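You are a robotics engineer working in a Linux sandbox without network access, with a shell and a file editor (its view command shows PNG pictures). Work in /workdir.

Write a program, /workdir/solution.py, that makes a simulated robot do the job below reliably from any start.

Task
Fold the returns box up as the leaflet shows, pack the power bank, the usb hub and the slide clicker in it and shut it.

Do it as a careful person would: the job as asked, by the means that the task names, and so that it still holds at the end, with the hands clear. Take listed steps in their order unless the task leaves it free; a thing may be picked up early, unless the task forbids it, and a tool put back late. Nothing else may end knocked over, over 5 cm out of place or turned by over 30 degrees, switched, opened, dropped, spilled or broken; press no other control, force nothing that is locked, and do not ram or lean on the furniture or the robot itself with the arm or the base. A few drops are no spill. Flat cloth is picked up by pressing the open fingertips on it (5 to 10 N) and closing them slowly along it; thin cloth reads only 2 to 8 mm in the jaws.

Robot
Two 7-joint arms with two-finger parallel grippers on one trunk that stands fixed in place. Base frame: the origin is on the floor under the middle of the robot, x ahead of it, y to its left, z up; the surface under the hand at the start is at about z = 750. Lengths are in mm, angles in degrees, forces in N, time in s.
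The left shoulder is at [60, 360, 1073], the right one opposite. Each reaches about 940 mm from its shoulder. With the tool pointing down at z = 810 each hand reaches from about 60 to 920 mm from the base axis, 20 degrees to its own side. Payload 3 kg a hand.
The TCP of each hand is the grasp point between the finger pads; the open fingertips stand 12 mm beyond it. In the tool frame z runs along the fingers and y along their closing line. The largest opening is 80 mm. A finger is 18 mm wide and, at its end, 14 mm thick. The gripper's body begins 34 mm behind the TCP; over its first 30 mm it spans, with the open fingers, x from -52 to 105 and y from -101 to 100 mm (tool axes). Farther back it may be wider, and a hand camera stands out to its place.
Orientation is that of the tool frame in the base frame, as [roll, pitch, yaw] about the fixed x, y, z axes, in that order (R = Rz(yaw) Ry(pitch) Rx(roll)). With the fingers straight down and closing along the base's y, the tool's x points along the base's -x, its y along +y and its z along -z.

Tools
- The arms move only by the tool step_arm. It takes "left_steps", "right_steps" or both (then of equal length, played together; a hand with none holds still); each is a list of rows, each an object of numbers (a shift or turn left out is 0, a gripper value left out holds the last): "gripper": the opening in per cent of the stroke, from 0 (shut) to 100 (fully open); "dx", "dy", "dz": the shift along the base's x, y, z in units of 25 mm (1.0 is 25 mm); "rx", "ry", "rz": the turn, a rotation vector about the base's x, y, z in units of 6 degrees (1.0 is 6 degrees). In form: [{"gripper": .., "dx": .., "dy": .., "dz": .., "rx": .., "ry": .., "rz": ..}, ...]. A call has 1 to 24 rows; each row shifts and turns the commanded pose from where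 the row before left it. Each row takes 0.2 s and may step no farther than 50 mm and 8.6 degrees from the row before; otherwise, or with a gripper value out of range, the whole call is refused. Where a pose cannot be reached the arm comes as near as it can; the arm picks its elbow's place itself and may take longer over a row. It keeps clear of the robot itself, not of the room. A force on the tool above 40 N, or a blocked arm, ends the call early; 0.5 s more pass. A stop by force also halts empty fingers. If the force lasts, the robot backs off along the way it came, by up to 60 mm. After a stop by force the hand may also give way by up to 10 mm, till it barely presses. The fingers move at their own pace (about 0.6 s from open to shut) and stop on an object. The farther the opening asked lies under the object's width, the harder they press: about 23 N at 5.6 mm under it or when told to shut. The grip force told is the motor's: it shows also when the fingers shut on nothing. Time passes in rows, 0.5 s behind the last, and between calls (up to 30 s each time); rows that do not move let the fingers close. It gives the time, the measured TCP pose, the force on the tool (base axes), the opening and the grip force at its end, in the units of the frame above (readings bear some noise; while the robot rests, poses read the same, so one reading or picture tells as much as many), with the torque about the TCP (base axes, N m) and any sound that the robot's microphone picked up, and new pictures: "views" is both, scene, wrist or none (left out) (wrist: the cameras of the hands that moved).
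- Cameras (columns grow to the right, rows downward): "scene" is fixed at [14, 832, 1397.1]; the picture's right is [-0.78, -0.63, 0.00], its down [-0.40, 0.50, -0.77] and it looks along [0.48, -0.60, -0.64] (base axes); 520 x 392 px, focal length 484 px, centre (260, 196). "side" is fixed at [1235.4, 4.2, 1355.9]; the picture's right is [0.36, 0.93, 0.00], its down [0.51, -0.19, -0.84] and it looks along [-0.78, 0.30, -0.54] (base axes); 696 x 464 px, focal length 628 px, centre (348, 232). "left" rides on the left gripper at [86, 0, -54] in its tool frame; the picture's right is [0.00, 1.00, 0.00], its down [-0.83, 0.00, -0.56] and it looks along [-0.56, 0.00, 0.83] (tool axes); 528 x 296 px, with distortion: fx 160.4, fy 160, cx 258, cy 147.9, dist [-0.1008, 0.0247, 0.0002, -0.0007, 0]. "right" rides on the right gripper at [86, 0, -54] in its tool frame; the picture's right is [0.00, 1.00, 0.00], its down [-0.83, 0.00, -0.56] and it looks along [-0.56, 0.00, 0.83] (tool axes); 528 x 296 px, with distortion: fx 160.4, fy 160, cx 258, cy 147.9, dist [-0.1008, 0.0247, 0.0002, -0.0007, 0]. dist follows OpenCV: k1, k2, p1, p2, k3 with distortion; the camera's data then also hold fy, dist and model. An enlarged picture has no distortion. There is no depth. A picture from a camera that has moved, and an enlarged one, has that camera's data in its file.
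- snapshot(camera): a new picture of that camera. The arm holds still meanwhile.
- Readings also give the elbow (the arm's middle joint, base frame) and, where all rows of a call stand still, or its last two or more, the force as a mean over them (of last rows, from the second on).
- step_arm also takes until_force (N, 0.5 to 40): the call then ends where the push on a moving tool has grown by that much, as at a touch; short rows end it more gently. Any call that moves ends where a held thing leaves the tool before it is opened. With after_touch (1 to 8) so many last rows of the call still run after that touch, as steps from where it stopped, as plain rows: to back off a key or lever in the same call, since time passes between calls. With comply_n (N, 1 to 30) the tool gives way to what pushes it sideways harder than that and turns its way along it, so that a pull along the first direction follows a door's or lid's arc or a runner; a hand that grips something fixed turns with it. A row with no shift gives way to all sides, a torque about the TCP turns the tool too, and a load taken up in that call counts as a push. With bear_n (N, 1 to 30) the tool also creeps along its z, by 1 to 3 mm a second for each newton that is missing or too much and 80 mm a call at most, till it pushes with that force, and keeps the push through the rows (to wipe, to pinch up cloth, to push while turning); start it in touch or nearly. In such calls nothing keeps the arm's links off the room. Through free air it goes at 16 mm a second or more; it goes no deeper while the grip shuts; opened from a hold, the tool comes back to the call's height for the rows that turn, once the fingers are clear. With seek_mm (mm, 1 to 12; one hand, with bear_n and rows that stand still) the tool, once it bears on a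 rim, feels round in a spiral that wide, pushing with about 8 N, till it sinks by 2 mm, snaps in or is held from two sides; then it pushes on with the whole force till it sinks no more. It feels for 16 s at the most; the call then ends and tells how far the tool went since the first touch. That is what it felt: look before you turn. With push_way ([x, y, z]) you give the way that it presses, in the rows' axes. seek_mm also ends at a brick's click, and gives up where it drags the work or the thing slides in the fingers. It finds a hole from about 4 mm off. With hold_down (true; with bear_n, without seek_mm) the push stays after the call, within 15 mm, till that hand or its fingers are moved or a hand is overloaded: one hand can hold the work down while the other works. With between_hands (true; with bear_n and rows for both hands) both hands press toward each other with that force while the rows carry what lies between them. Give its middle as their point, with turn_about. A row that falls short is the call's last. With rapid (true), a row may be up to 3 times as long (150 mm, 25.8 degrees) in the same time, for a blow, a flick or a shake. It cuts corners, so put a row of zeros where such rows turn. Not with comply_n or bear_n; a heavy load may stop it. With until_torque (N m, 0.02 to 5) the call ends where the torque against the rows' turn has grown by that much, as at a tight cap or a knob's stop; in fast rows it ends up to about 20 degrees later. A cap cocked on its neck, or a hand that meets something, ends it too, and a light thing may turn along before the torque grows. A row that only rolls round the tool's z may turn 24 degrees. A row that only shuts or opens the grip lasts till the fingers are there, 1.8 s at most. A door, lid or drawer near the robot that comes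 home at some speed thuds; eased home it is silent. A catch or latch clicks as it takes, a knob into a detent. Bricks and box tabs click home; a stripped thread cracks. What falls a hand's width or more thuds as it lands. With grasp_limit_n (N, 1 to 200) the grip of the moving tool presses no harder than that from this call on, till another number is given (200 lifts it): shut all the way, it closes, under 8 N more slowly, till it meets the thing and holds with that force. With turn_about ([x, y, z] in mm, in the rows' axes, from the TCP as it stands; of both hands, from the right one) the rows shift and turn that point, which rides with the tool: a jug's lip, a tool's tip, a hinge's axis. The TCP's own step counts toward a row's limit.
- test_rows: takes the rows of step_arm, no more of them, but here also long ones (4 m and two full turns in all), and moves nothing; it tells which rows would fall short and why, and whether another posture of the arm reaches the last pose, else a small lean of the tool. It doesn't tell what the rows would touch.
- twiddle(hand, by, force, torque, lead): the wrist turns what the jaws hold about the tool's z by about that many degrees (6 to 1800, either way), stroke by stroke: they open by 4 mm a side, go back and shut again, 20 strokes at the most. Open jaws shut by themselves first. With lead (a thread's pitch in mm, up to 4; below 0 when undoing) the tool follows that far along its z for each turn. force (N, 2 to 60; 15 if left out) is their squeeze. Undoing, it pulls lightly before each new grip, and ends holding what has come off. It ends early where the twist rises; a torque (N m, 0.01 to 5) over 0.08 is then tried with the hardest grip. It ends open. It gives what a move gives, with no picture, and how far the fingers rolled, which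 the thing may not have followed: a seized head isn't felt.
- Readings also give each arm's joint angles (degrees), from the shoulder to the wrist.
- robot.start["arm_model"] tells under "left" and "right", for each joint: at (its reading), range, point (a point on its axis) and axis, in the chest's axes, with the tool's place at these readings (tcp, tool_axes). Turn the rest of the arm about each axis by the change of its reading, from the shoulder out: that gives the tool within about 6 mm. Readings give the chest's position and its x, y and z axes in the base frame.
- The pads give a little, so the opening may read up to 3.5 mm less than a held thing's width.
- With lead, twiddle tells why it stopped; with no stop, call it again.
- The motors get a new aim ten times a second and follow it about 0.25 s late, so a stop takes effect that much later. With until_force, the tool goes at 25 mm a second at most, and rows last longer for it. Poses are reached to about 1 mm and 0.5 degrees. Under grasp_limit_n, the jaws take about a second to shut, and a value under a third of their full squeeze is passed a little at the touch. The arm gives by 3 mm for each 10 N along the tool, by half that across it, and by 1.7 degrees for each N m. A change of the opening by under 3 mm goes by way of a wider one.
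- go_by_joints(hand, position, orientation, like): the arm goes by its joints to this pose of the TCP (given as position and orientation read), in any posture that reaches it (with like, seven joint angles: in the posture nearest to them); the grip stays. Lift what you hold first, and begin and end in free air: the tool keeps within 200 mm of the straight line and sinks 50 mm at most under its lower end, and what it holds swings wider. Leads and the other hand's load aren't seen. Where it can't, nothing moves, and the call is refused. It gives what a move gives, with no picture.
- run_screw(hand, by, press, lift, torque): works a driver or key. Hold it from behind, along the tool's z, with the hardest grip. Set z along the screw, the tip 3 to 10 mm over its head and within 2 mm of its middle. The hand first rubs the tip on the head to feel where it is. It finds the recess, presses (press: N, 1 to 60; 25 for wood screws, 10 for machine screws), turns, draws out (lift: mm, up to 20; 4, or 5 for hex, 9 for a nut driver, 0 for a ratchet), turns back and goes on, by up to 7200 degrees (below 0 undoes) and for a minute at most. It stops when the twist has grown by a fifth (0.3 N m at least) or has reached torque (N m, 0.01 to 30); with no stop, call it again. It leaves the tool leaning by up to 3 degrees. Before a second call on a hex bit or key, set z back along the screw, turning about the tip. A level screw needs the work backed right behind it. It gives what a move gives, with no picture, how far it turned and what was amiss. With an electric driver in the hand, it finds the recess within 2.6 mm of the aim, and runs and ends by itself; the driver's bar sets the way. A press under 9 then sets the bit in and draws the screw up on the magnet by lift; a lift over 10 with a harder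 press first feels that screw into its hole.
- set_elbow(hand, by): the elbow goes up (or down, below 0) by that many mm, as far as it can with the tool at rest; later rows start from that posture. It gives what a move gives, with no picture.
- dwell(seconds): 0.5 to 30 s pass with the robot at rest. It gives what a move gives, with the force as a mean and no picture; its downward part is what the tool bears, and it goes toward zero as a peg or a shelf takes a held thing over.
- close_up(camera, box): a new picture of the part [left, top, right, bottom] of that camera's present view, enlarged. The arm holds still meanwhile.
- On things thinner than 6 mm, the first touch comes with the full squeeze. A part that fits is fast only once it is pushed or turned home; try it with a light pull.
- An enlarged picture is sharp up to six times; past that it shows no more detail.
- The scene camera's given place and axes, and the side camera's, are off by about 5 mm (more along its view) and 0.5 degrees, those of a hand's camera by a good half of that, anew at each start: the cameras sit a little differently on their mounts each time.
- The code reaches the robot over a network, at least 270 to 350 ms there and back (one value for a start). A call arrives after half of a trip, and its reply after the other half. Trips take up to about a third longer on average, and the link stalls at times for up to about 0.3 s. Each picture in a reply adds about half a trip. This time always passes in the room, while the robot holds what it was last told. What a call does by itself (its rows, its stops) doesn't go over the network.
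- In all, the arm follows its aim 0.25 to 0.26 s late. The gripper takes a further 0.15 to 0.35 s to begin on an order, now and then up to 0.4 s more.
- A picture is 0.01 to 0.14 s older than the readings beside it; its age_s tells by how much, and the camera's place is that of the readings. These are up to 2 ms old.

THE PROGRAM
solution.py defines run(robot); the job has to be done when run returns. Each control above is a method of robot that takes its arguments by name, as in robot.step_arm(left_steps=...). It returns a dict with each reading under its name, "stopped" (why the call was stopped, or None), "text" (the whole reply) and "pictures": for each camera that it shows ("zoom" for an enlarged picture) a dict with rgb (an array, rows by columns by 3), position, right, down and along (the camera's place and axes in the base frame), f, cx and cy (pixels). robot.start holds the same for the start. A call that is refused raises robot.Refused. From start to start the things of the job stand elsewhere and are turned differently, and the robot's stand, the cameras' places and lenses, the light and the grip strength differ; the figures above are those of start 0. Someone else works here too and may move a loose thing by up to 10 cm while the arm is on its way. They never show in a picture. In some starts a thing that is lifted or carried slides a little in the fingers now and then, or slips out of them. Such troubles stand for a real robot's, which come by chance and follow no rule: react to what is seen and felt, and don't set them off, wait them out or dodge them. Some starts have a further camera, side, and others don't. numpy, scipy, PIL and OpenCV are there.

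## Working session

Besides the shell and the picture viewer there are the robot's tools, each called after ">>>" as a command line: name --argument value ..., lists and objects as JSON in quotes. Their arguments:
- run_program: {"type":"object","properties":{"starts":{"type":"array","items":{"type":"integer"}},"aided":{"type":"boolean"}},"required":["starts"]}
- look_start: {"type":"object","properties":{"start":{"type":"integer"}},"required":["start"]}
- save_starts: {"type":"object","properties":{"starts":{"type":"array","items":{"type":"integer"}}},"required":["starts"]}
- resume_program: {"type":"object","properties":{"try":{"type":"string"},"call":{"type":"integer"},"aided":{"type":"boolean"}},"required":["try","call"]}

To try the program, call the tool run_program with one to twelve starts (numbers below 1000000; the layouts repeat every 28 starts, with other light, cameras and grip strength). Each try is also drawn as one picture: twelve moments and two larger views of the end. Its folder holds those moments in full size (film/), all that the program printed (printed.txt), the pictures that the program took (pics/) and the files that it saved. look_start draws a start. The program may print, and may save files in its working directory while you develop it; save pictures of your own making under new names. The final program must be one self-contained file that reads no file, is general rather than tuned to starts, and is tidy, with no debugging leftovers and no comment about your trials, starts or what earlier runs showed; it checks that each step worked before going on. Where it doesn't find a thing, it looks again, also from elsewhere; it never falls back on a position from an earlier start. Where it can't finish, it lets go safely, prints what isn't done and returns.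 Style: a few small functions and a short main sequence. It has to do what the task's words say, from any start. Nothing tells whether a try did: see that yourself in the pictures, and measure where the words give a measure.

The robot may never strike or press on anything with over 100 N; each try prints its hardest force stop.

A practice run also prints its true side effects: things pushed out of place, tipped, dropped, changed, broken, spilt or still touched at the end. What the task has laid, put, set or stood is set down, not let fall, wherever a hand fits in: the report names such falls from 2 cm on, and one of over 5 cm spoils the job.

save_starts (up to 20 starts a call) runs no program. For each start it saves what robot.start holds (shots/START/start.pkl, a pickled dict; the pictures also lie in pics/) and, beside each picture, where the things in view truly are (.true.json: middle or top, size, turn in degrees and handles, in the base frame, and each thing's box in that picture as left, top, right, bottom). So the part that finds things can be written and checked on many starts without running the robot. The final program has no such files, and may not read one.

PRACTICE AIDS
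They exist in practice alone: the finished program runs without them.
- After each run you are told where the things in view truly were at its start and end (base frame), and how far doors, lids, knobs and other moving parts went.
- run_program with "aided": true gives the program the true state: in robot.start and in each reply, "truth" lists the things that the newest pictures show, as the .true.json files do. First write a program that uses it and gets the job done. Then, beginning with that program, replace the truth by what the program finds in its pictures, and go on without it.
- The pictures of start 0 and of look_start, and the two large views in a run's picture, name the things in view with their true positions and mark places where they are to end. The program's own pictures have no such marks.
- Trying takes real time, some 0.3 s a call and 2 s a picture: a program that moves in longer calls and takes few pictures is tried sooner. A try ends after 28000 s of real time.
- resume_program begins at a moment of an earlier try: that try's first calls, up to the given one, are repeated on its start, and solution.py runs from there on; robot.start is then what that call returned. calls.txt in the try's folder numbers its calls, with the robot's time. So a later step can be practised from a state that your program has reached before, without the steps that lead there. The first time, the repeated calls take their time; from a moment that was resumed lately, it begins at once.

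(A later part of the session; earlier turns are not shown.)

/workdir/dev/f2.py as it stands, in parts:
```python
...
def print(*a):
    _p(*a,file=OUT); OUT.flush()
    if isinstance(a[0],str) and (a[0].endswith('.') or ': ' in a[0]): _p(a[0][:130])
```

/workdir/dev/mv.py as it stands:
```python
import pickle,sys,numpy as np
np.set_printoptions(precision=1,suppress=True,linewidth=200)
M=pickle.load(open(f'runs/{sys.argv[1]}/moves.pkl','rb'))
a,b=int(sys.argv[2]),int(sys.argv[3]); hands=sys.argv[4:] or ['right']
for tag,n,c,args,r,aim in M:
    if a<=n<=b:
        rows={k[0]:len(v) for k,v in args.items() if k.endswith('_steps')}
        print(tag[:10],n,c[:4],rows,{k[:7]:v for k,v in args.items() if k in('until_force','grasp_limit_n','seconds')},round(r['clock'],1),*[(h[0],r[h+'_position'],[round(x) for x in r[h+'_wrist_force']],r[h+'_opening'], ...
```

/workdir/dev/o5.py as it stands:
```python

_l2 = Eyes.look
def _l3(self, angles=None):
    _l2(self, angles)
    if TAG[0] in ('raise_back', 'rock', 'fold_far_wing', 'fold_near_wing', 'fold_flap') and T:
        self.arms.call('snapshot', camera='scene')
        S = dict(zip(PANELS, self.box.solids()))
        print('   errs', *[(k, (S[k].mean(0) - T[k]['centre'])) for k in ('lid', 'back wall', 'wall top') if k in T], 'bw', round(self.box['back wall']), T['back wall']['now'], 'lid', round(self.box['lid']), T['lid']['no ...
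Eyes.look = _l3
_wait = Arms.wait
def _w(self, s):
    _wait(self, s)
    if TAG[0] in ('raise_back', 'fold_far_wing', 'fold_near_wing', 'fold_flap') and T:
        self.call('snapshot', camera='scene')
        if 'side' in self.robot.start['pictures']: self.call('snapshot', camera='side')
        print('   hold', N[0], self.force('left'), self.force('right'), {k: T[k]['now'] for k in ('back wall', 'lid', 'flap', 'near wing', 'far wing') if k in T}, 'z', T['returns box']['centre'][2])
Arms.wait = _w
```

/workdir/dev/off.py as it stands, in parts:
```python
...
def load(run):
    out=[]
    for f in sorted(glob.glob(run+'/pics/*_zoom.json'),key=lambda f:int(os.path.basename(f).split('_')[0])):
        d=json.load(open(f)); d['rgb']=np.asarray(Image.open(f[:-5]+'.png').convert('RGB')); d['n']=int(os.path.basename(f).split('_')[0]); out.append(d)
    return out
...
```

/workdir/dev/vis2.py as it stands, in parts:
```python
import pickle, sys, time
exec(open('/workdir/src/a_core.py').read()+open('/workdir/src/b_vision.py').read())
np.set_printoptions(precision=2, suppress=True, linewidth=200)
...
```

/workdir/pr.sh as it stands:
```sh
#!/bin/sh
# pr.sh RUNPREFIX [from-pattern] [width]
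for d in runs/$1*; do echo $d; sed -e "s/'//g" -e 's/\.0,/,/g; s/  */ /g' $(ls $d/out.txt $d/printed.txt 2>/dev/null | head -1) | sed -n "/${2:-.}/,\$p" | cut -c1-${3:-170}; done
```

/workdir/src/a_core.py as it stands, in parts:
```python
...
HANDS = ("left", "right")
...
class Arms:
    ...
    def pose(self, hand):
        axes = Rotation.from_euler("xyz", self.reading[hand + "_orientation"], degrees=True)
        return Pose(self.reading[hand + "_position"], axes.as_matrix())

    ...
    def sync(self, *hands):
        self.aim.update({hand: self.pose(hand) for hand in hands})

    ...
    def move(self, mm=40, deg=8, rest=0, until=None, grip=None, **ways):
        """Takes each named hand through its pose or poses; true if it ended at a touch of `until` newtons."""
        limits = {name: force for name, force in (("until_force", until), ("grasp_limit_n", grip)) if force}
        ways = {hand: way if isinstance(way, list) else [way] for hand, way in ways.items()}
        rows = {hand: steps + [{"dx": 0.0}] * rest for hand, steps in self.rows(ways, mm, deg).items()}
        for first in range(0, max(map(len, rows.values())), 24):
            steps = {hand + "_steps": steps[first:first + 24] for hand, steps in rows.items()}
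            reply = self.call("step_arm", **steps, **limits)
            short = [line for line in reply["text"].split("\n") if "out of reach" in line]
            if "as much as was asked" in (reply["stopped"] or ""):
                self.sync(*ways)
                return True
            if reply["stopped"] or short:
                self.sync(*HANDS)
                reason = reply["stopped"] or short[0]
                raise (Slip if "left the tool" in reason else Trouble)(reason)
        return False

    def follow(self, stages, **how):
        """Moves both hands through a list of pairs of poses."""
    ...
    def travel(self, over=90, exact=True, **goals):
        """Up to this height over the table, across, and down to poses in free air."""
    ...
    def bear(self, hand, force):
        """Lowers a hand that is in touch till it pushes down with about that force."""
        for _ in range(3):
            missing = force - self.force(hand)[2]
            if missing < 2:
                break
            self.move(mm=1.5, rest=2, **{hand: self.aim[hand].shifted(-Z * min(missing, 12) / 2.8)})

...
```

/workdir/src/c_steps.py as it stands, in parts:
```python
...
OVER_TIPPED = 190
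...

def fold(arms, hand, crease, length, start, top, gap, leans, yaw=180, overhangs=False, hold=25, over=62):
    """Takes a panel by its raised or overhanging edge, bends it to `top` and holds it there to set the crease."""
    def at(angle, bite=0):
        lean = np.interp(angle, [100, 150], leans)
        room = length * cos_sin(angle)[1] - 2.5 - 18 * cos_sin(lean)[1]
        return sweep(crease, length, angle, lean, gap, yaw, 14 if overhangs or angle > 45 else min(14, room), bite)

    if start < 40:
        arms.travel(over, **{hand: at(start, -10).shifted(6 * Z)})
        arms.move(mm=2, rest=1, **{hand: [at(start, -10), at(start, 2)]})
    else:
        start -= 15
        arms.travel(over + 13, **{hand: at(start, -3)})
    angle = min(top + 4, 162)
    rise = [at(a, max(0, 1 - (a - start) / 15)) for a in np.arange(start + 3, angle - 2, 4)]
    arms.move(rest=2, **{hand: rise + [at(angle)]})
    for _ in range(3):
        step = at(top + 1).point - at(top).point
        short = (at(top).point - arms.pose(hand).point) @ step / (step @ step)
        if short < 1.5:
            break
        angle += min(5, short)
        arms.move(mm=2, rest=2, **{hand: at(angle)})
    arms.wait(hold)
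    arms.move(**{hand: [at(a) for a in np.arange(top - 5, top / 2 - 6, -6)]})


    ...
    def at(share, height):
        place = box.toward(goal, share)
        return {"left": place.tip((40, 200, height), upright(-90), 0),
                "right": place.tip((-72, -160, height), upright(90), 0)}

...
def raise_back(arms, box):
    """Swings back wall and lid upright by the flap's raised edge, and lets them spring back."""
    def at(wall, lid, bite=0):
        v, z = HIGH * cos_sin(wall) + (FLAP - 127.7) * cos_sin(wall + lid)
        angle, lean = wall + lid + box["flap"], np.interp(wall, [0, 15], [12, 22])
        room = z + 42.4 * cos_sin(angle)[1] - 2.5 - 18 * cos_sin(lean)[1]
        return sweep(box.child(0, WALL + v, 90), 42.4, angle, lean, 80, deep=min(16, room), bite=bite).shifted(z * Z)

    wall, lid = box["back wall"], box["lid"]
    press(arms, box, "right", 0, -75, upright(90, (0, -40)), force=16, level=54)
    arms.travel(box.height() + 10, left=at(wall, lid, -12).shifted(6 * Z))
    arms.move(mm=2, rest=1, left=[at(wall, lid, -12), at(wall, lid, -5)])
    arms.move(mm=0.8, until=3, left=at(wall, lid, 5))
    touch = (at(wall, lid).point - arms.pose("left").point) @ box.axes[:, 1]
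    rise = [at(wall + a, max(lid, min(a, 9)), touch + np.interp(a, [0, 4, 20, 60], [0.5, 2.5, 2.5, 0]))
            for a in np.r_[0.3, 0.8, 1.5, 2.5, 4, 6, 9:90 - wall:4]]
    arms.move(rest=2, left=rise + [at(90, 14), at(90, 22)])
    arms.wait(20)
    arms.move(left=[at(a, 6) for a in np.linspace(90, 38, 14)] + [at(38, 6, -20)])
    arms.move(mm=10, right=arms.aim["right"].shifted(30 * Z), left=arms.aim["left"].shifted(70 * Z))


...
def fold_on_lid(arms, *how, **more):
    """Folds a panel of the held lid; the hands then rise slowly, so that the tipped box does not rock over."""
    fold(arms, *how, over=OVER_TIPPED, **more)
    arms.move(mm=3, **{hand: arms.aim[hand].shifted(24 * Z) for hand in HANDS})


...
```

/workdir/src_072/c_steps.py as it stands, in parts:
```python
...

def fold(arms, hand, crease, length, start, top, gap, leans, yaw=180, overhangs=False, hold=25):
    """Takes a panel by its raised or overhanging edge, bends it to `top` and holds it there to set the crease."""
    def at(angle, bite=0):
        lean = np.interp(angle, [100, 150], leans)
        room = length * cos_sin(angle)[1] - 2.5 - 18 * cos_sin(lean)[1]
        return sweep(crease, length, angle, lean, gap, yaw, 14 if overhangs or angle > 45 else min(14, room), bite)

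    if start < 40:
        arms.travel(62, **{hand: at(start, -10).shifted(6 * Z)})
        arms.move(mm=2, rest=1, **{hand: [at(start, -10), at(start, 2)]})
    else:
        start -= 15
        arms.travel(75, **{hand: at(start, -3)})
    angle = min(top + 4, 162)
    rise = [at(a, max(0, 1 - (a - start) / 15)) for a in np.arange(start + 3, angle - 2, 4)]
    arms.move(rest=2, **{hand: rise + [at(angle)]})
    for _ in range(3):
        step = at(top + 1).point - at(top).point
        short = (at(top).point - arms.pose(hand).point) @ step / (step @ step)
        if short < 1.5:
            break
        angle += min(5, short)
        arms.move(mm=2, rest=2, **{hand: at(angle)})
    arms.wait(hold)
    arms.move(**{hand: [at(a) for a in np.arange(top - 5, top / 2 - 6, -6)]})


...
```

```bash
cd /workdir; ./pr.sh 077_start0 "^seat_tabs" 200; python3 dev/mv.py 077_start0 380 485 left right | grep raise_back | grep -v go_b | cut -c1-230 | head -50;  python3 dev/mv.py 074_start0 280 294 left right | cut -c1-230
```

```text
runs/077_start0
seat_tabs 364 971 [443.4 37.8] -0.2 err [ 0.4 -0.2] fw:88/89 wt:84/88 iw:96/91 clk 2
slide_tray 375 992 [426. -5.4] 0.3 err [ 0. -0.4] clk 2
raise_flap 393 1045 [426.9 -4.5] -0.1 err [-0.1 -0.5] flap:18/18 clk 2
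 hold 407 [0.4 0.1 0.5] [ 0.3 -0.4 -0.5] {back wall: 0, lid: -0, flap: 19.2, near wing: 0.5, far wing: 16.1} z 751.0
raise_back 414 1108 [427.5 -20.3] -0.0 err [ 0.5 -0.3] bw:-1/0 lid:1/-0 flap:20/23 clk 2
 errs (lid, array([-0.4, -1.1, -0.7])) (back wall, array([-0.5, -1.2, -0.8])) (wall top, array([ 0.4, -1.9, 0. ])) bw -1 0.0 lid 1 -0.0 true tilt 0
raise_back: stopped in row 15 (right hand): the force on the tool passed its limit at 40 N (the readings are from after the stop); the commanded pose is now the measured one
raise_back 443 1164 [ 426.7 -122.1] -0.3 err [-0.3 -1.1] bw:2/3 lid:3/2 flap:19/23 clk 2
 errs (lid, array([-0.3, -1.3, -0.2])) (back wall, array([ 0.2, -1. , -0.6])) (wall top, array([ 0.3, -1.7, 0. ])) bw 2 3.0 lid 3 1.7 true tilt 0
slide_tray 455 1188 [427.3 -6.5] -0.2 err [ 0.3 -0.5] clk 2
 hold 468 [ 0.6 -0.7 0.1] [ 0.7 -0.1 0.3] {back wall: 3.5, lid: 0.8, flap: 23.9, near wing: 0.5, far wing: 16.1} z 751.0
raise_back 480 1258 [425.9 -57.6] -0.4 err [-0.1 -0.6] bw:2/4 lid:3/1 flap:12/23 clk 2
 errs (lid, array([-0.7, -0.8, 0.7])) (back wall, array([-0.4, -0.5, -0.4])) (wall top, array([ 0.4, -1.2, 0. ])) bw 2 3.5 lid 3 0.8 true tilt 0
fold_up: raise back did not work
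Not done: the box is not folded up, not packed, not shut.
raise_back 394 step {'r': 14} {} 1050.0 ('l', [436.2, 418.1, 1151.4], [-1, 0, -1], 79.9, 0) ('r', [427.3, -79.3, 824.0], [0, 0, -1], 80.0, 0) 
raise_back 395 step {'r': 1} {} 1051.0 ('l', [436.3, 418.0, 1151.3], [0, 2, 1], 79.9, 0) ('r', [426.7, -80.0, 826.3], [0, 0, -1], 80.0, 0) 
raise_back 396 step {'r': 10} {} 1053.7 ('l', [436.1, 418.1, 1151.4], [-1, 0, 1], 79.9, 0) ('r', [426.9, -80.6, 819.1], [-2, -1, 9], 79.7, 0) 
raise_back 397 step {'r': 4} {} 1055.3 ('l', [436.0, 418.0, 1151.4], [0, 0, -1], 79.9, 0) ('r', [427.3, -80.5, 819.0], [-2, 0, 14], 80.0, 0) 
raise_back 398 step {'r': 3} {} 1056.7 ('l', [435.9, 418.1, 1151.5], [0, 1, 0], 79.9, 0) ('r', [427.3, -80.5, 819.0], [-4, -1, 18], 80.0, 0) 
raise_back 399 step {'l': 14} {} 1060.3 ('l', [426.1, 328.6, 776.4], [0, 0, 0], 79.9, 0) ('r', [427.6, -80.1, 819.0], [-3, -1, 18], 80.0, 0) 
raise_back 400 step {'l': 1} {} 1061.3 ('l', [427.5, 328.1, 775.5], [1, 0, 0], 79.9, 0) ('r', [427.6, -80.1, 819.0], [-3, -1, 18], 80.0, 0) 
raise_back 401 step {'l': 8} {} 1063.7 ('l', [428.1, 320.9, 768.1], [0, 0, 0], 79.9, 0) ('r', [427.7, -80.1, 819.0], [-4, 0, 18], 80.0, 0) 
raise_back 402 step {'l': 13} {'until_f': 3} 1066.0 ('l', [428.0, 317.3, 767.8], [0, 1, 0], 79.9, 0) ('r', [427.7, -80.1, 819.3], [-1, -1, 2], 80.0, 0) stopped in row 8 (left hand): the force on the tool changed by as much as was 
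raise_back 403 step {'l': 24} {} 1071.7 ('l', [426.3, 103.3, 976.5], [0, 0, 0], 79.9, 0) ('r', [427.6, -80.0, 819.0], [-1, 1, 1], 80.1, 0) 
raise_back 404 step {'l': 7} {} 1073.8 ('l', [426.4, 14.3, 963.2], [0, -1, 0], 79.9, 0) ('r', [427.8, -80.2, 819.0], [0, 0, 1], 80.1, 0) 
raise_back 405 dwel {} {'seconds': 20} 1094.6 ('l', [426.4, 14.6, 963.1], [0, 0, 0], 79.9, 0) ('r', [427.7, -80.2, 819.0], [0, 0, 0], 80.1, 0) 
raise_back 408 step {'l': 16} {} 1099.5 ('l', [425.4, 256.0, 930.7], [0, 0, 0], 79.9, 0) ('r', [428.1, -80.2, 818.6], [0, 0, 0], 80.1, 0) 
raise_back 409 step {'r': 7, 'l': 7} {} 1101.7 ('l', [426.5, 254.9, 999.6], [0, 1, -1], 79.9, 0) ('r', [427.7, -80.0, 848.6], [1, 0, 0], 80.1, 0) 
raise_back 410 step {'l': 16, 'r': 16} {} 1105.7 ('l', [438.2, 420.1, 1161.9], [-1, 0, 0], 79.9, 0) ('r', [434.4, -238.5, 1174.7], [0, 0, -1], 80.1, 0) 
raise_back 416 step {'r': 14} {} 1114.2 ('l', [438.1, 420.1, 1162.0], [-1, 0, 0], 79.9, 0) ('r', [428.6, -93.7, 826.3], [0, 0, 0], 80.1, 0) 
raise_back 417 step {'r': 1} {} 1115.2 ('l', [438.2, 420.1, 1161.9], [0, 0, 0], 79.9, 0) ('r', [427.1, -96.5, 825.2], [0, 0, 0], 80.1, 0) 
raise_back 418 step {'r': 10} {} 1118.0 ('l', [437.9, 420.1, 1162.1], [0, 0, 1], 79.9, 0) ('r', [426.9, -98.2, 817.6], [-2, -1, 11], 80.1, 0) 
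raise_back 419 step {'r': 4} {} 1119.6 ('l', [437.9, 420.1, 1162.1], [0, 0, 0], 79.9, 0) ('r', [427.0, -97.9, 817.5], [-2, -2, 14], 80.1, 0) 
raise_back 420 step {'l': 14} {} 1123.2 ('l', [428.3, 311.5, 776.7], [0, 0, 0], 79.9, 0) ('r', [427.0, -97.9, 817.5], [-2, -2, 13], 80.1, 0) 
raise_back 421 step {'l': 1} {} 1124.2 ('l', [427.7, 310.9, 777.0], [1, 0, 0], 79.9, 0) ('r', [427.1, -97.9, 817.4], [-2, -2, 14], 80.1, 0) 
raise_back 422 step {'l': 8} {} 1126.6 ('l', [427.1, 303.9, 768.2], [1, 1, 0], 79.9, 0) ('r', [427.1, -97.9, 817.4], [-1, -2, 12], 80.1, 0) 
raise_back 423 step {'l': 13} {'until_f': 3} 1129.1 ('l', [427.2, 300.1, 766.4], [0, 0, 0], 79.9, 0) ('r', [427.2, -98.1, 817.9], [0, -1, 2], 80.1, 0) stopped in row 8 (left hand): the force on the tool changed by as much as was a
raise_back 424 step {'l': 24} {} 1132.8 ('l', [427.3, 229.8, 906.0], [1, 0, 0], 79.9, 0) ('r', [426.8, -98.7, 818.4], [0, 0, 0], 80.1, 0) stopped in row 15 (right hand): the force on the tool passed its limit at 40 N (the readings
raise_back 425 step {'l': 4} {'grasp_l': 200} 1134.4 ('l', [427.3, 230.4, 905.2], [0, 0, -1], 79.9, 0) ('r', [427.2, -98.5, 818.4], [0, 0, 0], 80.1, 0) 
raise_back 426 step {'l': 11} {} 1137.4 ('l', [426.0, 240.6, 962.5], [0, 1, 0], 79.9, 0) ('r', [427.2, -98.5, 818.4], [0, 0, 0], 80.1, 0) 
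raise_back 427 step {'r': 4} {'grasp_l': 200} 1139.0 ('l', [426.0, 240.5, 962.4], [1, 0, 1], 79.9, 0) ('r', [427.2, -98.6, 818.4], [0, 0, 0], 80.1, 0) 
raise_back 428 step {'r': 11} {} 1142.0 ('l', [426.0, 240.5, 962.4], [-1, 0, 0], 79.9, 0) ('r', [426.5, -113.9, 871.2], [-1, 0, 0], 80.1, 0) 
raise_back 429 step {'l': 15, 'r': 15} {} 1145.8 ('l', [434.5, 418.4, 1164.8], [1, 0, 0], 79.9, 0) ('r', [436.7, -236.7, 1164.1], [0, 0, 0], 80.1, 0) 
raise_back 434 step {'l': 10, 'r': 10} {} 1153.0 ('l', [530.2, 446.0, 1131.9], [-1, -1, 0], 79.9, 0) ('r', [528.0, -337.4, 1071.5], [0, 0, 1], 80.1, 0) 
raise_back 437 step {'r': 9} {} 1156.6 ('l', [529.9, 446.3, 1131.9], [0, 0, 0], 79.9, 0) ('r', [528.8, -106.2, 1072.6], [0, 1, 0], 80.1, 0) 
raise_back 439 step {'l': 11, 'r': 11} {} 1162.2 ('l', [436.3, 418.0, 1176.5], [0, 0, 0], 79.9, 0) ('r', [432.9, -239.8, 1153.9], [0, 0, 0], 80.1, 0) 
raise_back 456 step {'r': 14} {} 1193.4 ('l', [436.8, 419.7, 1154.1], [0, 0, 0], 79.9, 0) ('r', [427.7, -82.7, 825.1], [0, -1, 0], 80.1, 0) 
raise_back 457 step {'r': 1} {} 1194.4 ('l', [436.7, 419.6, 1154.1], [0, 0, 0], 79.9, 0) ('r', [426.1, -82.6, 826.3], [-1, 0, 0], 80.1, 0) 
raise_back 458 step {'r': 10} {} 1197.2 ('l', [436.5, 419.7, 1154.2], [0, 1, 0], 79.9, 0) ('r', [426.5, -81.5, 818.9], [-1, -2, 11], 80.0, 0) 
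raise_back 459 step {'r': 4} {} 1198.8 ('l', [436.4, 419.7, 1154.2], [0, 0, 0], 79.9, 0) ('r', [426.5, -81.6, 818.9], [-4, -2, 15], 80.0, 0) 
raise_back 460 step {'l': 13} {} 1202.2 ('l', [427.0, 320.8, 787.9], [0, 0, 0], 79.9, 0) ('r', [426.7, -81.8, 818.9], [-3, -1, 13], 80.0, 0) 
raise_back 461 step {'l': 1} {} 1203.2 ('l', [428.3, 322.3, 787.4], [-1, 1, 0], 79.9, 0) ('r', [426.7, -81.8, 818.9], [-3, -1, 15], 80.0, 0) 
raise_back 462 step {'l': 8} {} 1205.6 ('l', [429.2, 316.5, 778.2], [1, 1, 1], 79.9, 0) ('r', [426.8, -81.8, 818.9], [-4, 0, 14], 80.1, 0) 
raise_back 463 step {'l': 13} {'until_f': 3} 1208.8 ('l', [429.9, 309.0, 775.2], [-1, 0, 1], 79.9, 0) ('r', [426.8, -81.9, 819.2], [0, -1, 2], 80.0, 0) stopped in row 12 (left hand): the force on the tool changed by as much as was
raise_back 464 step {'l': 24} {} 1214.4 ('l', [428.8, 91.9, 976.9], [0, 1, 0], 79.9, 0) ('r', [426.9, -81.7, 818.8], [-1, 0, 0], 80.1, 0) 
raise_back 465 step {'l': 6} {} 1216.4 ('l', [428.1, 11.9, 963.7], [0, 0, 0], 79.9, 0) ('r', [427.0, -81.8, 818.8], [0, -1, 0], 80.1, 0) 
raise_back 466 dwel {} {'seconds': 20} 1237.2 ('l', [428.0, 12.0, 963.6], [1, -1, 0], 79.9, 0) ('r', [427.0, -81.8, 818.8], [1, 0, 0], 80.1, 0) 
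raise_back 469 step {'l': 16} {} 1242.3 ('l', [426.4, 251.3, 929.6], [0, 0, 0], 79.9, 0) ('r', [426.9, -81.7, 818.8], [-1, 0, 0], 80.1, 0) 
raise_back 470 step {'r': 7, 'l': 7} {} 1244.5 ('l', [427.1, 250.9, 998.7], [0, 0, 0], 79.9, 0) ('r', [428.0, -83.1, 849.0], [0, 0, 0], 80.1, 0) 
raise_back 471 step {'l': 16, 'r': 16} {} 1248.5 ('l', [435.6, 420.9, 1163.1], [0, 0, 0], 79.9, 0) ('r', [436.3, -241.6, 1174.3], [0, 1, 0], 80.1, 0) 
raise_back 476 step {'l': 11, 'r': 11} {} 1256.0 ('l', [438.0, 418.6, 1168.3], [0, 0, 1], 79.9, 0) ('r', [437.4, -239.4, 1161.3], [-1, 0, 0], 80.1, 0) 
raise_back 280 step {'r': 14} {} 791.5 ('l', [436.9, 419.3, 1153.1], [0, 0, 0], 80.0, 0) ('r', [440.9, -76.9, 827.6], [0, 0, 0], 80.0, 0) 
raise_back 281 step {'r': 1} {} 792.5 ('l', [436.9, 419.2, 1153.1], [0, 0, 0], 80.0, 0) ('r', [441.7, -74.9, 824.6], [-1, 0, 0], 80.0, 0) 
raise_back 282 step {'r': 10} {} 795.3 ('l', [436.6, 419.3, 1153.2], [0, 1, 1], 80.0, 0) ('r', [443.7, -73.1, 819.1], [-3, 0, 17], 80.0, 0) 
raise_back 283 step {'l': 14} {} 799.0 ('l', [434.6, 335.1, 778.6], [0, 0, 0], 80.0, 0) ('r', [443.8, -73.2, 819.1], [-3, 1, 16], 80.0, 0) 
raise_back 284 step {'l': 1} {} 799.9 ('l', [434.0, 333.5, 775.8], [0, 0, 0], 80.0, 0) ('r', [443.8, -73.3, 819.1], [-2, 0, 17], 80.0, 0) 
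raise_back 285 step {'l': 12} {} 803.1 ('l', [434.5, 322.0, 763.9], [0, 1, -1], 79.7, 0) ('r', [444.1, -74.5, 819.4], [1, 1, 2], 80.0, 0) stopped in row 12 (right hand): the force on the tool passed its limit at 40 N (the readings
raise_back 286 step {'l': 4} {'grasp_l': 200} 804.7 ('l', [434.5, 322.2, 763.9], [0, 0, -1], 79.9, 0) ('r', [443.9, -74.4, 819.4], [0, -1, 0], 80.0, 0) 
raise_back 287 step {'l': 11} {} 807.7 ('l', [435.3, 327.6, 823.3], [0, 0, 1], 79.9, 0) ('r', [443.9, -74.4, 819.4], [0, 0, 1], 80.0, 0) 
raise_back 288 step {'r': 4} {'grasp_l': 200} 809.3 ('l', [435.5, 327.6, 823.3], [-1, 0, 0], 79.9, 0) ('r', [443.9, -74.4, 819.4], [0, 0, 1], 80.0, 0) 
raise_back 289 step {'r': 11} {} 812.3 ('l', [435.5, 327.6, 823.2], [1, 0, 0], 79.9, 0) ('r', [444.4, -90.7, 873.1], [-1, 1, 0], 80.0, 0) 
raise_back 290 step {'l': 17, 'r': 17} {} 816.5 ('l', [439.3, 419.4, 1160.2], [0, 0, 0], 79.9, 0) ('r', [437.2, -235.3, 1169.3], [0, 0, -1], 80.0, 0) 
raise_back 291 go_b {} {} 817.5 ('l', [439.3, 419.5, 1160.1], [0, 0, 0], 79.9, 0) ('r', [437.2, -235.2, 1169.2], [1, 0, 0], 80.0, 0) 
raise_back 292 go_b {} {} 818.7 ('l', [439.3, 419.5, 1160.2], [1, 0, -1], 79.9, 0) ('r', [437.2, -235.3, 1169.2], [-1, -1, 0], 80.0, 0) 
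```

```bash
cd /workdir; python3 dev/mv.py 077_start9 386 400 left right | cut -c1-230; python3 - <<'E'
import pickle,numpy as np
M=pickle.load(open('runs/077_start9/moves.pkl','rb'))
for tag,n,c,a,r,aim in M:
    if 386<=n<=393:
        print(n,r['left_joint angles'],r['left_elbow'],r['right_joint angles'],r['right_elbow'],r['right_orientation'])
        if 'out of reach' in r['text']: print(r['text'][:600]); print(aim); print(len(a['right_steps']))
E
cat dev/dry2.py; sed -n '/^def fold_far_wing/,/^# ----/p' src_072/c_steps.py
```

```text
fold_near_ 387 step {'l': 14} {} 1092.4 ('l', [428.1, 248.7, 796.0], [0, 0, 0], 23.6, 0) ('r', [424.4, -241.8, 1165.4], [0, 0, 0], 79.8, 0) 
fold_near_ 388 step {'l': 1} {} 1093.4 ('l', [434.2, 243.1, 797.1], [0, 1, 0], 23.6, 0) ('r', [424.3, -241.6, 1165.5], [-1, 0, 0], 79.8, 0) 
fold_near_ 389 step {'l': 6} {} 1095.5 ('l', [436.4, 241.6, 776.1], [0, 0, 0], 23.6, 0) ('r', [424.3, -241.8, 1165.5], [0, 0, 0], 79.8, 0) 
fold_near_ 390 step {'l': 10} {} 1098.4 ('l', [437.0, 240.7, 767.3], [-3, 0, 8], 23.2, 0) ('r', [424.2, -241.8, 1165.5], [0, 0, 0], 79.8, 0) 
fold_near_ 391 step {'l': 5} {} 1100.2 ('l', [437.1, 240.7, 767.1], [-4, -1, 19], 23.2, 0) ('r', [424.0, -241.9, 1165.6], [-1, 0, 0], 79.8, 0) 
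fold_near_ 392 step {'r': 23} {} 1105.0 ('l', [437.3, 240.7, 767.1], [-4, -1, 18], 23.2, 0) ('r', [217.3, 194.9, 916.8], [-1, -1, 0], 20.1, 0) 
fold_near_ 393 step {'l': 4} {'grasp_l': 200} 1108.1 ('l', [437.3, 240.8, 767.7], [0, -1, 0], 63.6, 0) ('r', [217.9, 195.0, 916.9], [-1, 1, 0], 20.1, 0) 
fold_near_ 394 step {'l': 11} {} 1111.2 ('l', [437.5, 250.6, 816.8], [-1, 0, -1], 63.8, 0) ('r', [218.0, 194.9, 916.9], [-1, 0, -1], 20.1, 0) 
fold_near_ 395 step {'r': 4} {'grasp_l': 200} 1113.6 ('l', [437.7, 250.6, 817.2], [0, 0, -1], 63.8, 0) ('r', [217.9, 195.0, 916.9], [0, 0, 0], 60.4, 0) 
fold_near_ 396 step {'r': 11} {} 1116.7 ('l', [437.7, 250.6, 817.2], [0, 0, 0], 63.8, 0) ('r', [206.6, 195.0, 976.5], [0, 0, 0], 60.4, 0) 
fold_near_ 397 step {'l': 20, 'r': 20} {} 1121.7 ('l', [421.5, 424.2, 1151.2], [0, -1, 1], 79.7, 0) ('r', [423.5, -242.1, 1166.3], [0, 0, -1], 79.8, 0) 
fold_near_ 398 go_b {} {} 1122.9 ('l', [421.3, 424.6, 1150.7], [0, 1, -1], 79.7, 0) ('r', [423.2, -241.8, 1166.4], [-1, 0, 0], 79.8, 0) 
fold_near_ 399 go_b {} {} 1124.1 ('l', [421.3, 424.3, 1150.6], [-1, 0, 1], 79.7, 0) ('r', [423.3, -241.9, 1166.3], [0, 0, 0], 79.8, 0) 
387 [15.5, 12.5, 1.7, 152.9, 70.2, 21.9, -139.9] [200.2, 318.7, 1366.4] [24.0, -34.3, -15.8, 139.8, 21.0, 73.0, -93.3] [-33.1, -425.3, 1378.5] [-179.9, 28.9, -82.2]
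388 [16.0, 12.9, 1.7, 151.8, 69.1, 22.0, -138.2] [203.7, 316.9, 1362.8] [24.0, -34.3, -15.8, 139.8, 21.0, 73.0, -93.3] [-33.1, -425.3, 1378.5] [-179.9, 28.9, -82.1]
389 [15.2, 17.5, 3.0, 149.4, 74.1, 20.8, -143.3] [225.4, 308.3, 1350.0] [24.0, -34.3, -15.8, 139.8, 21.0, 73.0, -93.3] [-33.1, -425.3, 1378.5] [-179.9, 28.9, -82.1]
390 [14.8, 19.3, 3.6, 148.4, 76.1, 20.2, -145.4] [237.2, 307.7, 1343.9] [24.0, -34.3, -15.8, 139.8, 21.0, 73.0, -93.3] [-33.1, -425.3, 1378.5] [-179.9, 28.9, -82.1]
391 [14.8, 19.4, 3.6, 148.3, 76.2, 20.2, -145.5] [237.2, 307.7, 1343.9] [24.0, -34.3, -15.8, 139.8, 21.0, 73.0, -93.3] [-33.1, -425.3, 1378.5] [-179.9, 28.9, -82.1]
392 [14.8, 19.4, 3.6, 148.3, 76.3, 20.1, -145.5] [237.2, 307.7, 1343.9] [-42.3, -30.8, 120.0, 125.4, 2.6, 34.2, 79.9] [-38.5, -172.7, 1323.6] [180.0, 25.2, -179.5]
clock: 1105.0
left_position: [437.3, 240.7, 767.1]
left_orientation: [-180.0, 21.9, 90.6]
left_wrist_force: [-4.4, -1.1, 17.8]
left_wrist_torque: [0.08, 0.06, 0.1]
left_opening: 23.2
left_grasp_force: 0.1
left_joint angles: [14.8, 19.4, 3.6, 148.3, 76.3, 20.1, -145.5]
left_elbow: [237.2, 307.7, 1343.9]
right_position: [217.3, 194.9, 916.8]
right_orientation: [180.0, 25.2, -179.5]
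right_wrist_force: [-0.9, -0.8, 0.3]
right_wrist_torque: [-0.01, -0.02, -0.03]
right_opening: 20.1
right_grasp_force: 0.1
right_joint angles: [-42.3, -30.8, 120.0, 125.4, 2.6, 34.2, 79.9]
right_elbow: [-38.5, -172.7, 
{'left': array([432.59893854, 244.99567465, 759.39052274]), 'right': array([218.67858395, 195.13589184, 750.38382007])}
23
393 [14.8, 19.3, 3.6, 148.4, 75.9, 20.3, -145.2] [232.7, 307.5, 1347.5] [-42.3, -30.8, 120.0, 125.4, 2.6, 34.2, 79.8] [-38.5, -172.7, 1323.6] [180.0, 25.1, -179.4]

class Dry(Arms):
    def __init__(s, real):
        s.aim = {h: real.pose(h) for h in HANDS}; s.way = [dict(s.aim)]; s.real = real; s.n = 0
    def move(s, mm=40, deg=8, rest=0, until=None, grip=None, **ways):
        ways = {h: w if isinstance(w, list) else [w] for h, w in ways.items()}
        for k in range(max(map(len, ways.values()))):
            for h, w in ways.items(): s.aim[h] = w[min(k, len(w) - 1)]
            s.way.append(dict(s.aim))
    def sync(s, *h): pass
    def wait(s, t): pass
    def pose(s, h): return s.aim[h].shifted(0 * Z)
    def force(s, h): s.n += 1; return vec(0, 0, 100 * s.n)
    def gap(s, h): return 3
    def test(s, F):
        W = list(s.way)
        def cost(i):
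            c = 0
            for h in HANDS:
                a, b, d = (W[j][h] for j in (i - 1, i, i + 1))
                ab = Rotation.from_matrix(b.axes @ a.axes.T).as_rotvec(degrees=True); bd = Rotation.from_matrix(d.axes @ b.axes.T).as_rotvec(degrees=True)
                if np.linalg.norm(ab + bd) > 170: return 1e9
                p = np.r_[b.point - a.point, 2.5 * ab]; q = np.r_[d.point - b.point, 2.5 * bd]; t = np.clip(p @ (p + q) / max(1e-9, (p + q) @ (p + q)), 0, 1)
                c = max(c, np.linalg.norm(p - t * (p + q)))
            return c
        while len(W) > 25: W.pop(min(range(1, len(W) - 1), key=cost))
        rows = {h + '_steps': [dict(zip(("dx", "dy", "dz", "rx", "ry", "rz"), np.r_[(b[h].point - a[h].point) / 25, Rotation.from_matrix(b[h].axes @ a[h].axes.T).as_rotvec(degrees=True) / 6].tolist())) for a, b in zip(W, W[1:])] for h in HANDS}
        try: t = s.real.robot.test_rows(**rows)['text']
        except Exception as e: return 'REFUSED ' + str(e)[:80]
        import re
        if 'short' not in t: return None
        m = re.search(r'rows? (\d+)', t); k = int(m.group(1)) if m else 0
        return t[:170].replace('\n', ' ') + f" @L{F.local(W[k]['left'].point).round()} R{F.local(W[k]['right'].point).round()}"

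def run(robot):
    arms = Arms(robot); eyes = Eyes(arms)
    tray = {k: 90 for k in PANELS if "side" in k or "ear " in k + " " and "wing" not in k or k in ("front wall", "wall top", "inner wall")}
    flat = {**tray, "flap": 18, "far wing": 17}; up = {**flat, "back wall": 45, "lid": 7}; over = {**up, "base": 45}
    jobs = [("raise_flap", raise_flap, flat), ("raise_back", raise_back, flat), ("tip", lambda a, b: rock(a, b, 45), up), ("untip", lambda a, b: rock(a, b, 0), over),
            ("fw", fold_far_wing, over), ("nw", fold_near_wing, over), ("flap", fold_flap, over)]
    for edge in (267, 290, 320, 370, 430, 480):
        eyes.edge = edge
        for name, place in (("edge", edge_place(eyes)), ("inner", inner_place(eyes))):
            eyes.box = Box(0, 0, 0).changed(over, place)
            eyes.from_home({})
            for n, job, angles in jobs[:2] if name == "inner" else jobs:
                d = Dry(arms); box = Box(0, 0, 0).changed(angles, place)
                try: job(d, box)
                except Trouble as t: print(n, t)
                r = d.test(box)
                if r: print(edge, name, n, r)
    print("done")
def fold_far_wing(arms, box):
    """The wings are bent only just past upright: their spring is what holds the lid shut."""
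    press(arms, box, "right", -38, 200, upright(0, (-20, 0)))
    fold(arms, "left", box.child(WING, 214), 44, box["far wing"], 100, 30, (8, 8), hold=10)


def fold_near_wing(arms, box):
    press(arms, box, "left", 56, 262, upright(-90, (0, 22)), gap=24, force=20)
    fold(arms, "right", box.child(-WING, 203, 180), 44, box["near wing"], 102, 20, (25, 25), overhangs=True, hold=10)


def raise_flap(arms, box):
    """Pins the flap and tilts the rest of the box, held lightly by its near side, which leaves the flap raised."""
    side = box.tip((-SIDE, -35, 28), upright(90, (0, -18)), 0)

    def at(angle):
        return side.swung(box.point(0, FLAP, 1.5), -box.axes[:, 0], angle).shifted(box.axes[:, 1] * angle / 30)

    press(arms, box, "left", 0, 289, upright(-90, (0, 25)))
    pinch(arms, "right", side, grip=9)
    arms.move(right=[at(a) for a in np.linspace(0, 46, 24)])
    arms.wait(8)
    arms.move(right=[at(a) for a in np.linspace(46, 12, 15)])
    arms.move(right=[at(a) for a in np.linspace(11, 0, 10)],
              left=[arms.aim["left"].shifted(z * Z) for z in range(5, 55, 5)])
    arms.let_go("right", 50)


def fold_flap(arms, box):
    """The flap is bent nearly double, so that it stays turned in enough to pass the front wall."""
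    press(arms, box, "right", 0, 160, upright(90, (0, -8)))
    fold(arms, "left", box.child(0, FLAP, 90), 42.4, box["flap"], 165, 70, (10, 20))


# ---------------------------------------------------------------- shutting it
```

```bash
cd /workdir; python3 - <<'E'
p='src/a_core.py'; s=open(p).read()
old=s[s.index('            if "as much as was asked" in'):s.index('        return False\n\n    def follow')]
new='''            if reply["stopped"] or short:
                self.sync(*HANDS)
                reason = reply["stopped"] or short[0]
                if "as much as was asked" in reason:
                    return True
                raise (Slip if "left the tool" in reason else Trouble)(reason)
'''
s=s.replace(old,new); open(p,'w').write(s)
p='src/c_steps.py'; s=open(p).read()
s=s.replace('''    touch = (at(wall, lid).point - arms.pose("left").point) @ box.axes[:, 1]
''','''    touch = (at(wall, lid).point - arms.pose("left").point) @ box.axes[:, 1]
    arms.bear("right", 18)
''')
s=s.replace('overhangs=False, hold=25, over=62):','overhangs=False, hold=25):').replace('arms.travel(over, **{hand: at(start, -10)','arms.travel(62, **{hand: at(start, -10)').replace('arms.travel(over + 13, **','arms.travel(75, **').replace('fold(arms, *how, over=OVER_TIPPED, **more)','fold(arms, *how, **more)')
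open(p,'w').write(s)
E
./mk.sh src/*.py dev/w2.py dev/o5.py dev/f2.py
```

```text
(no output)
```

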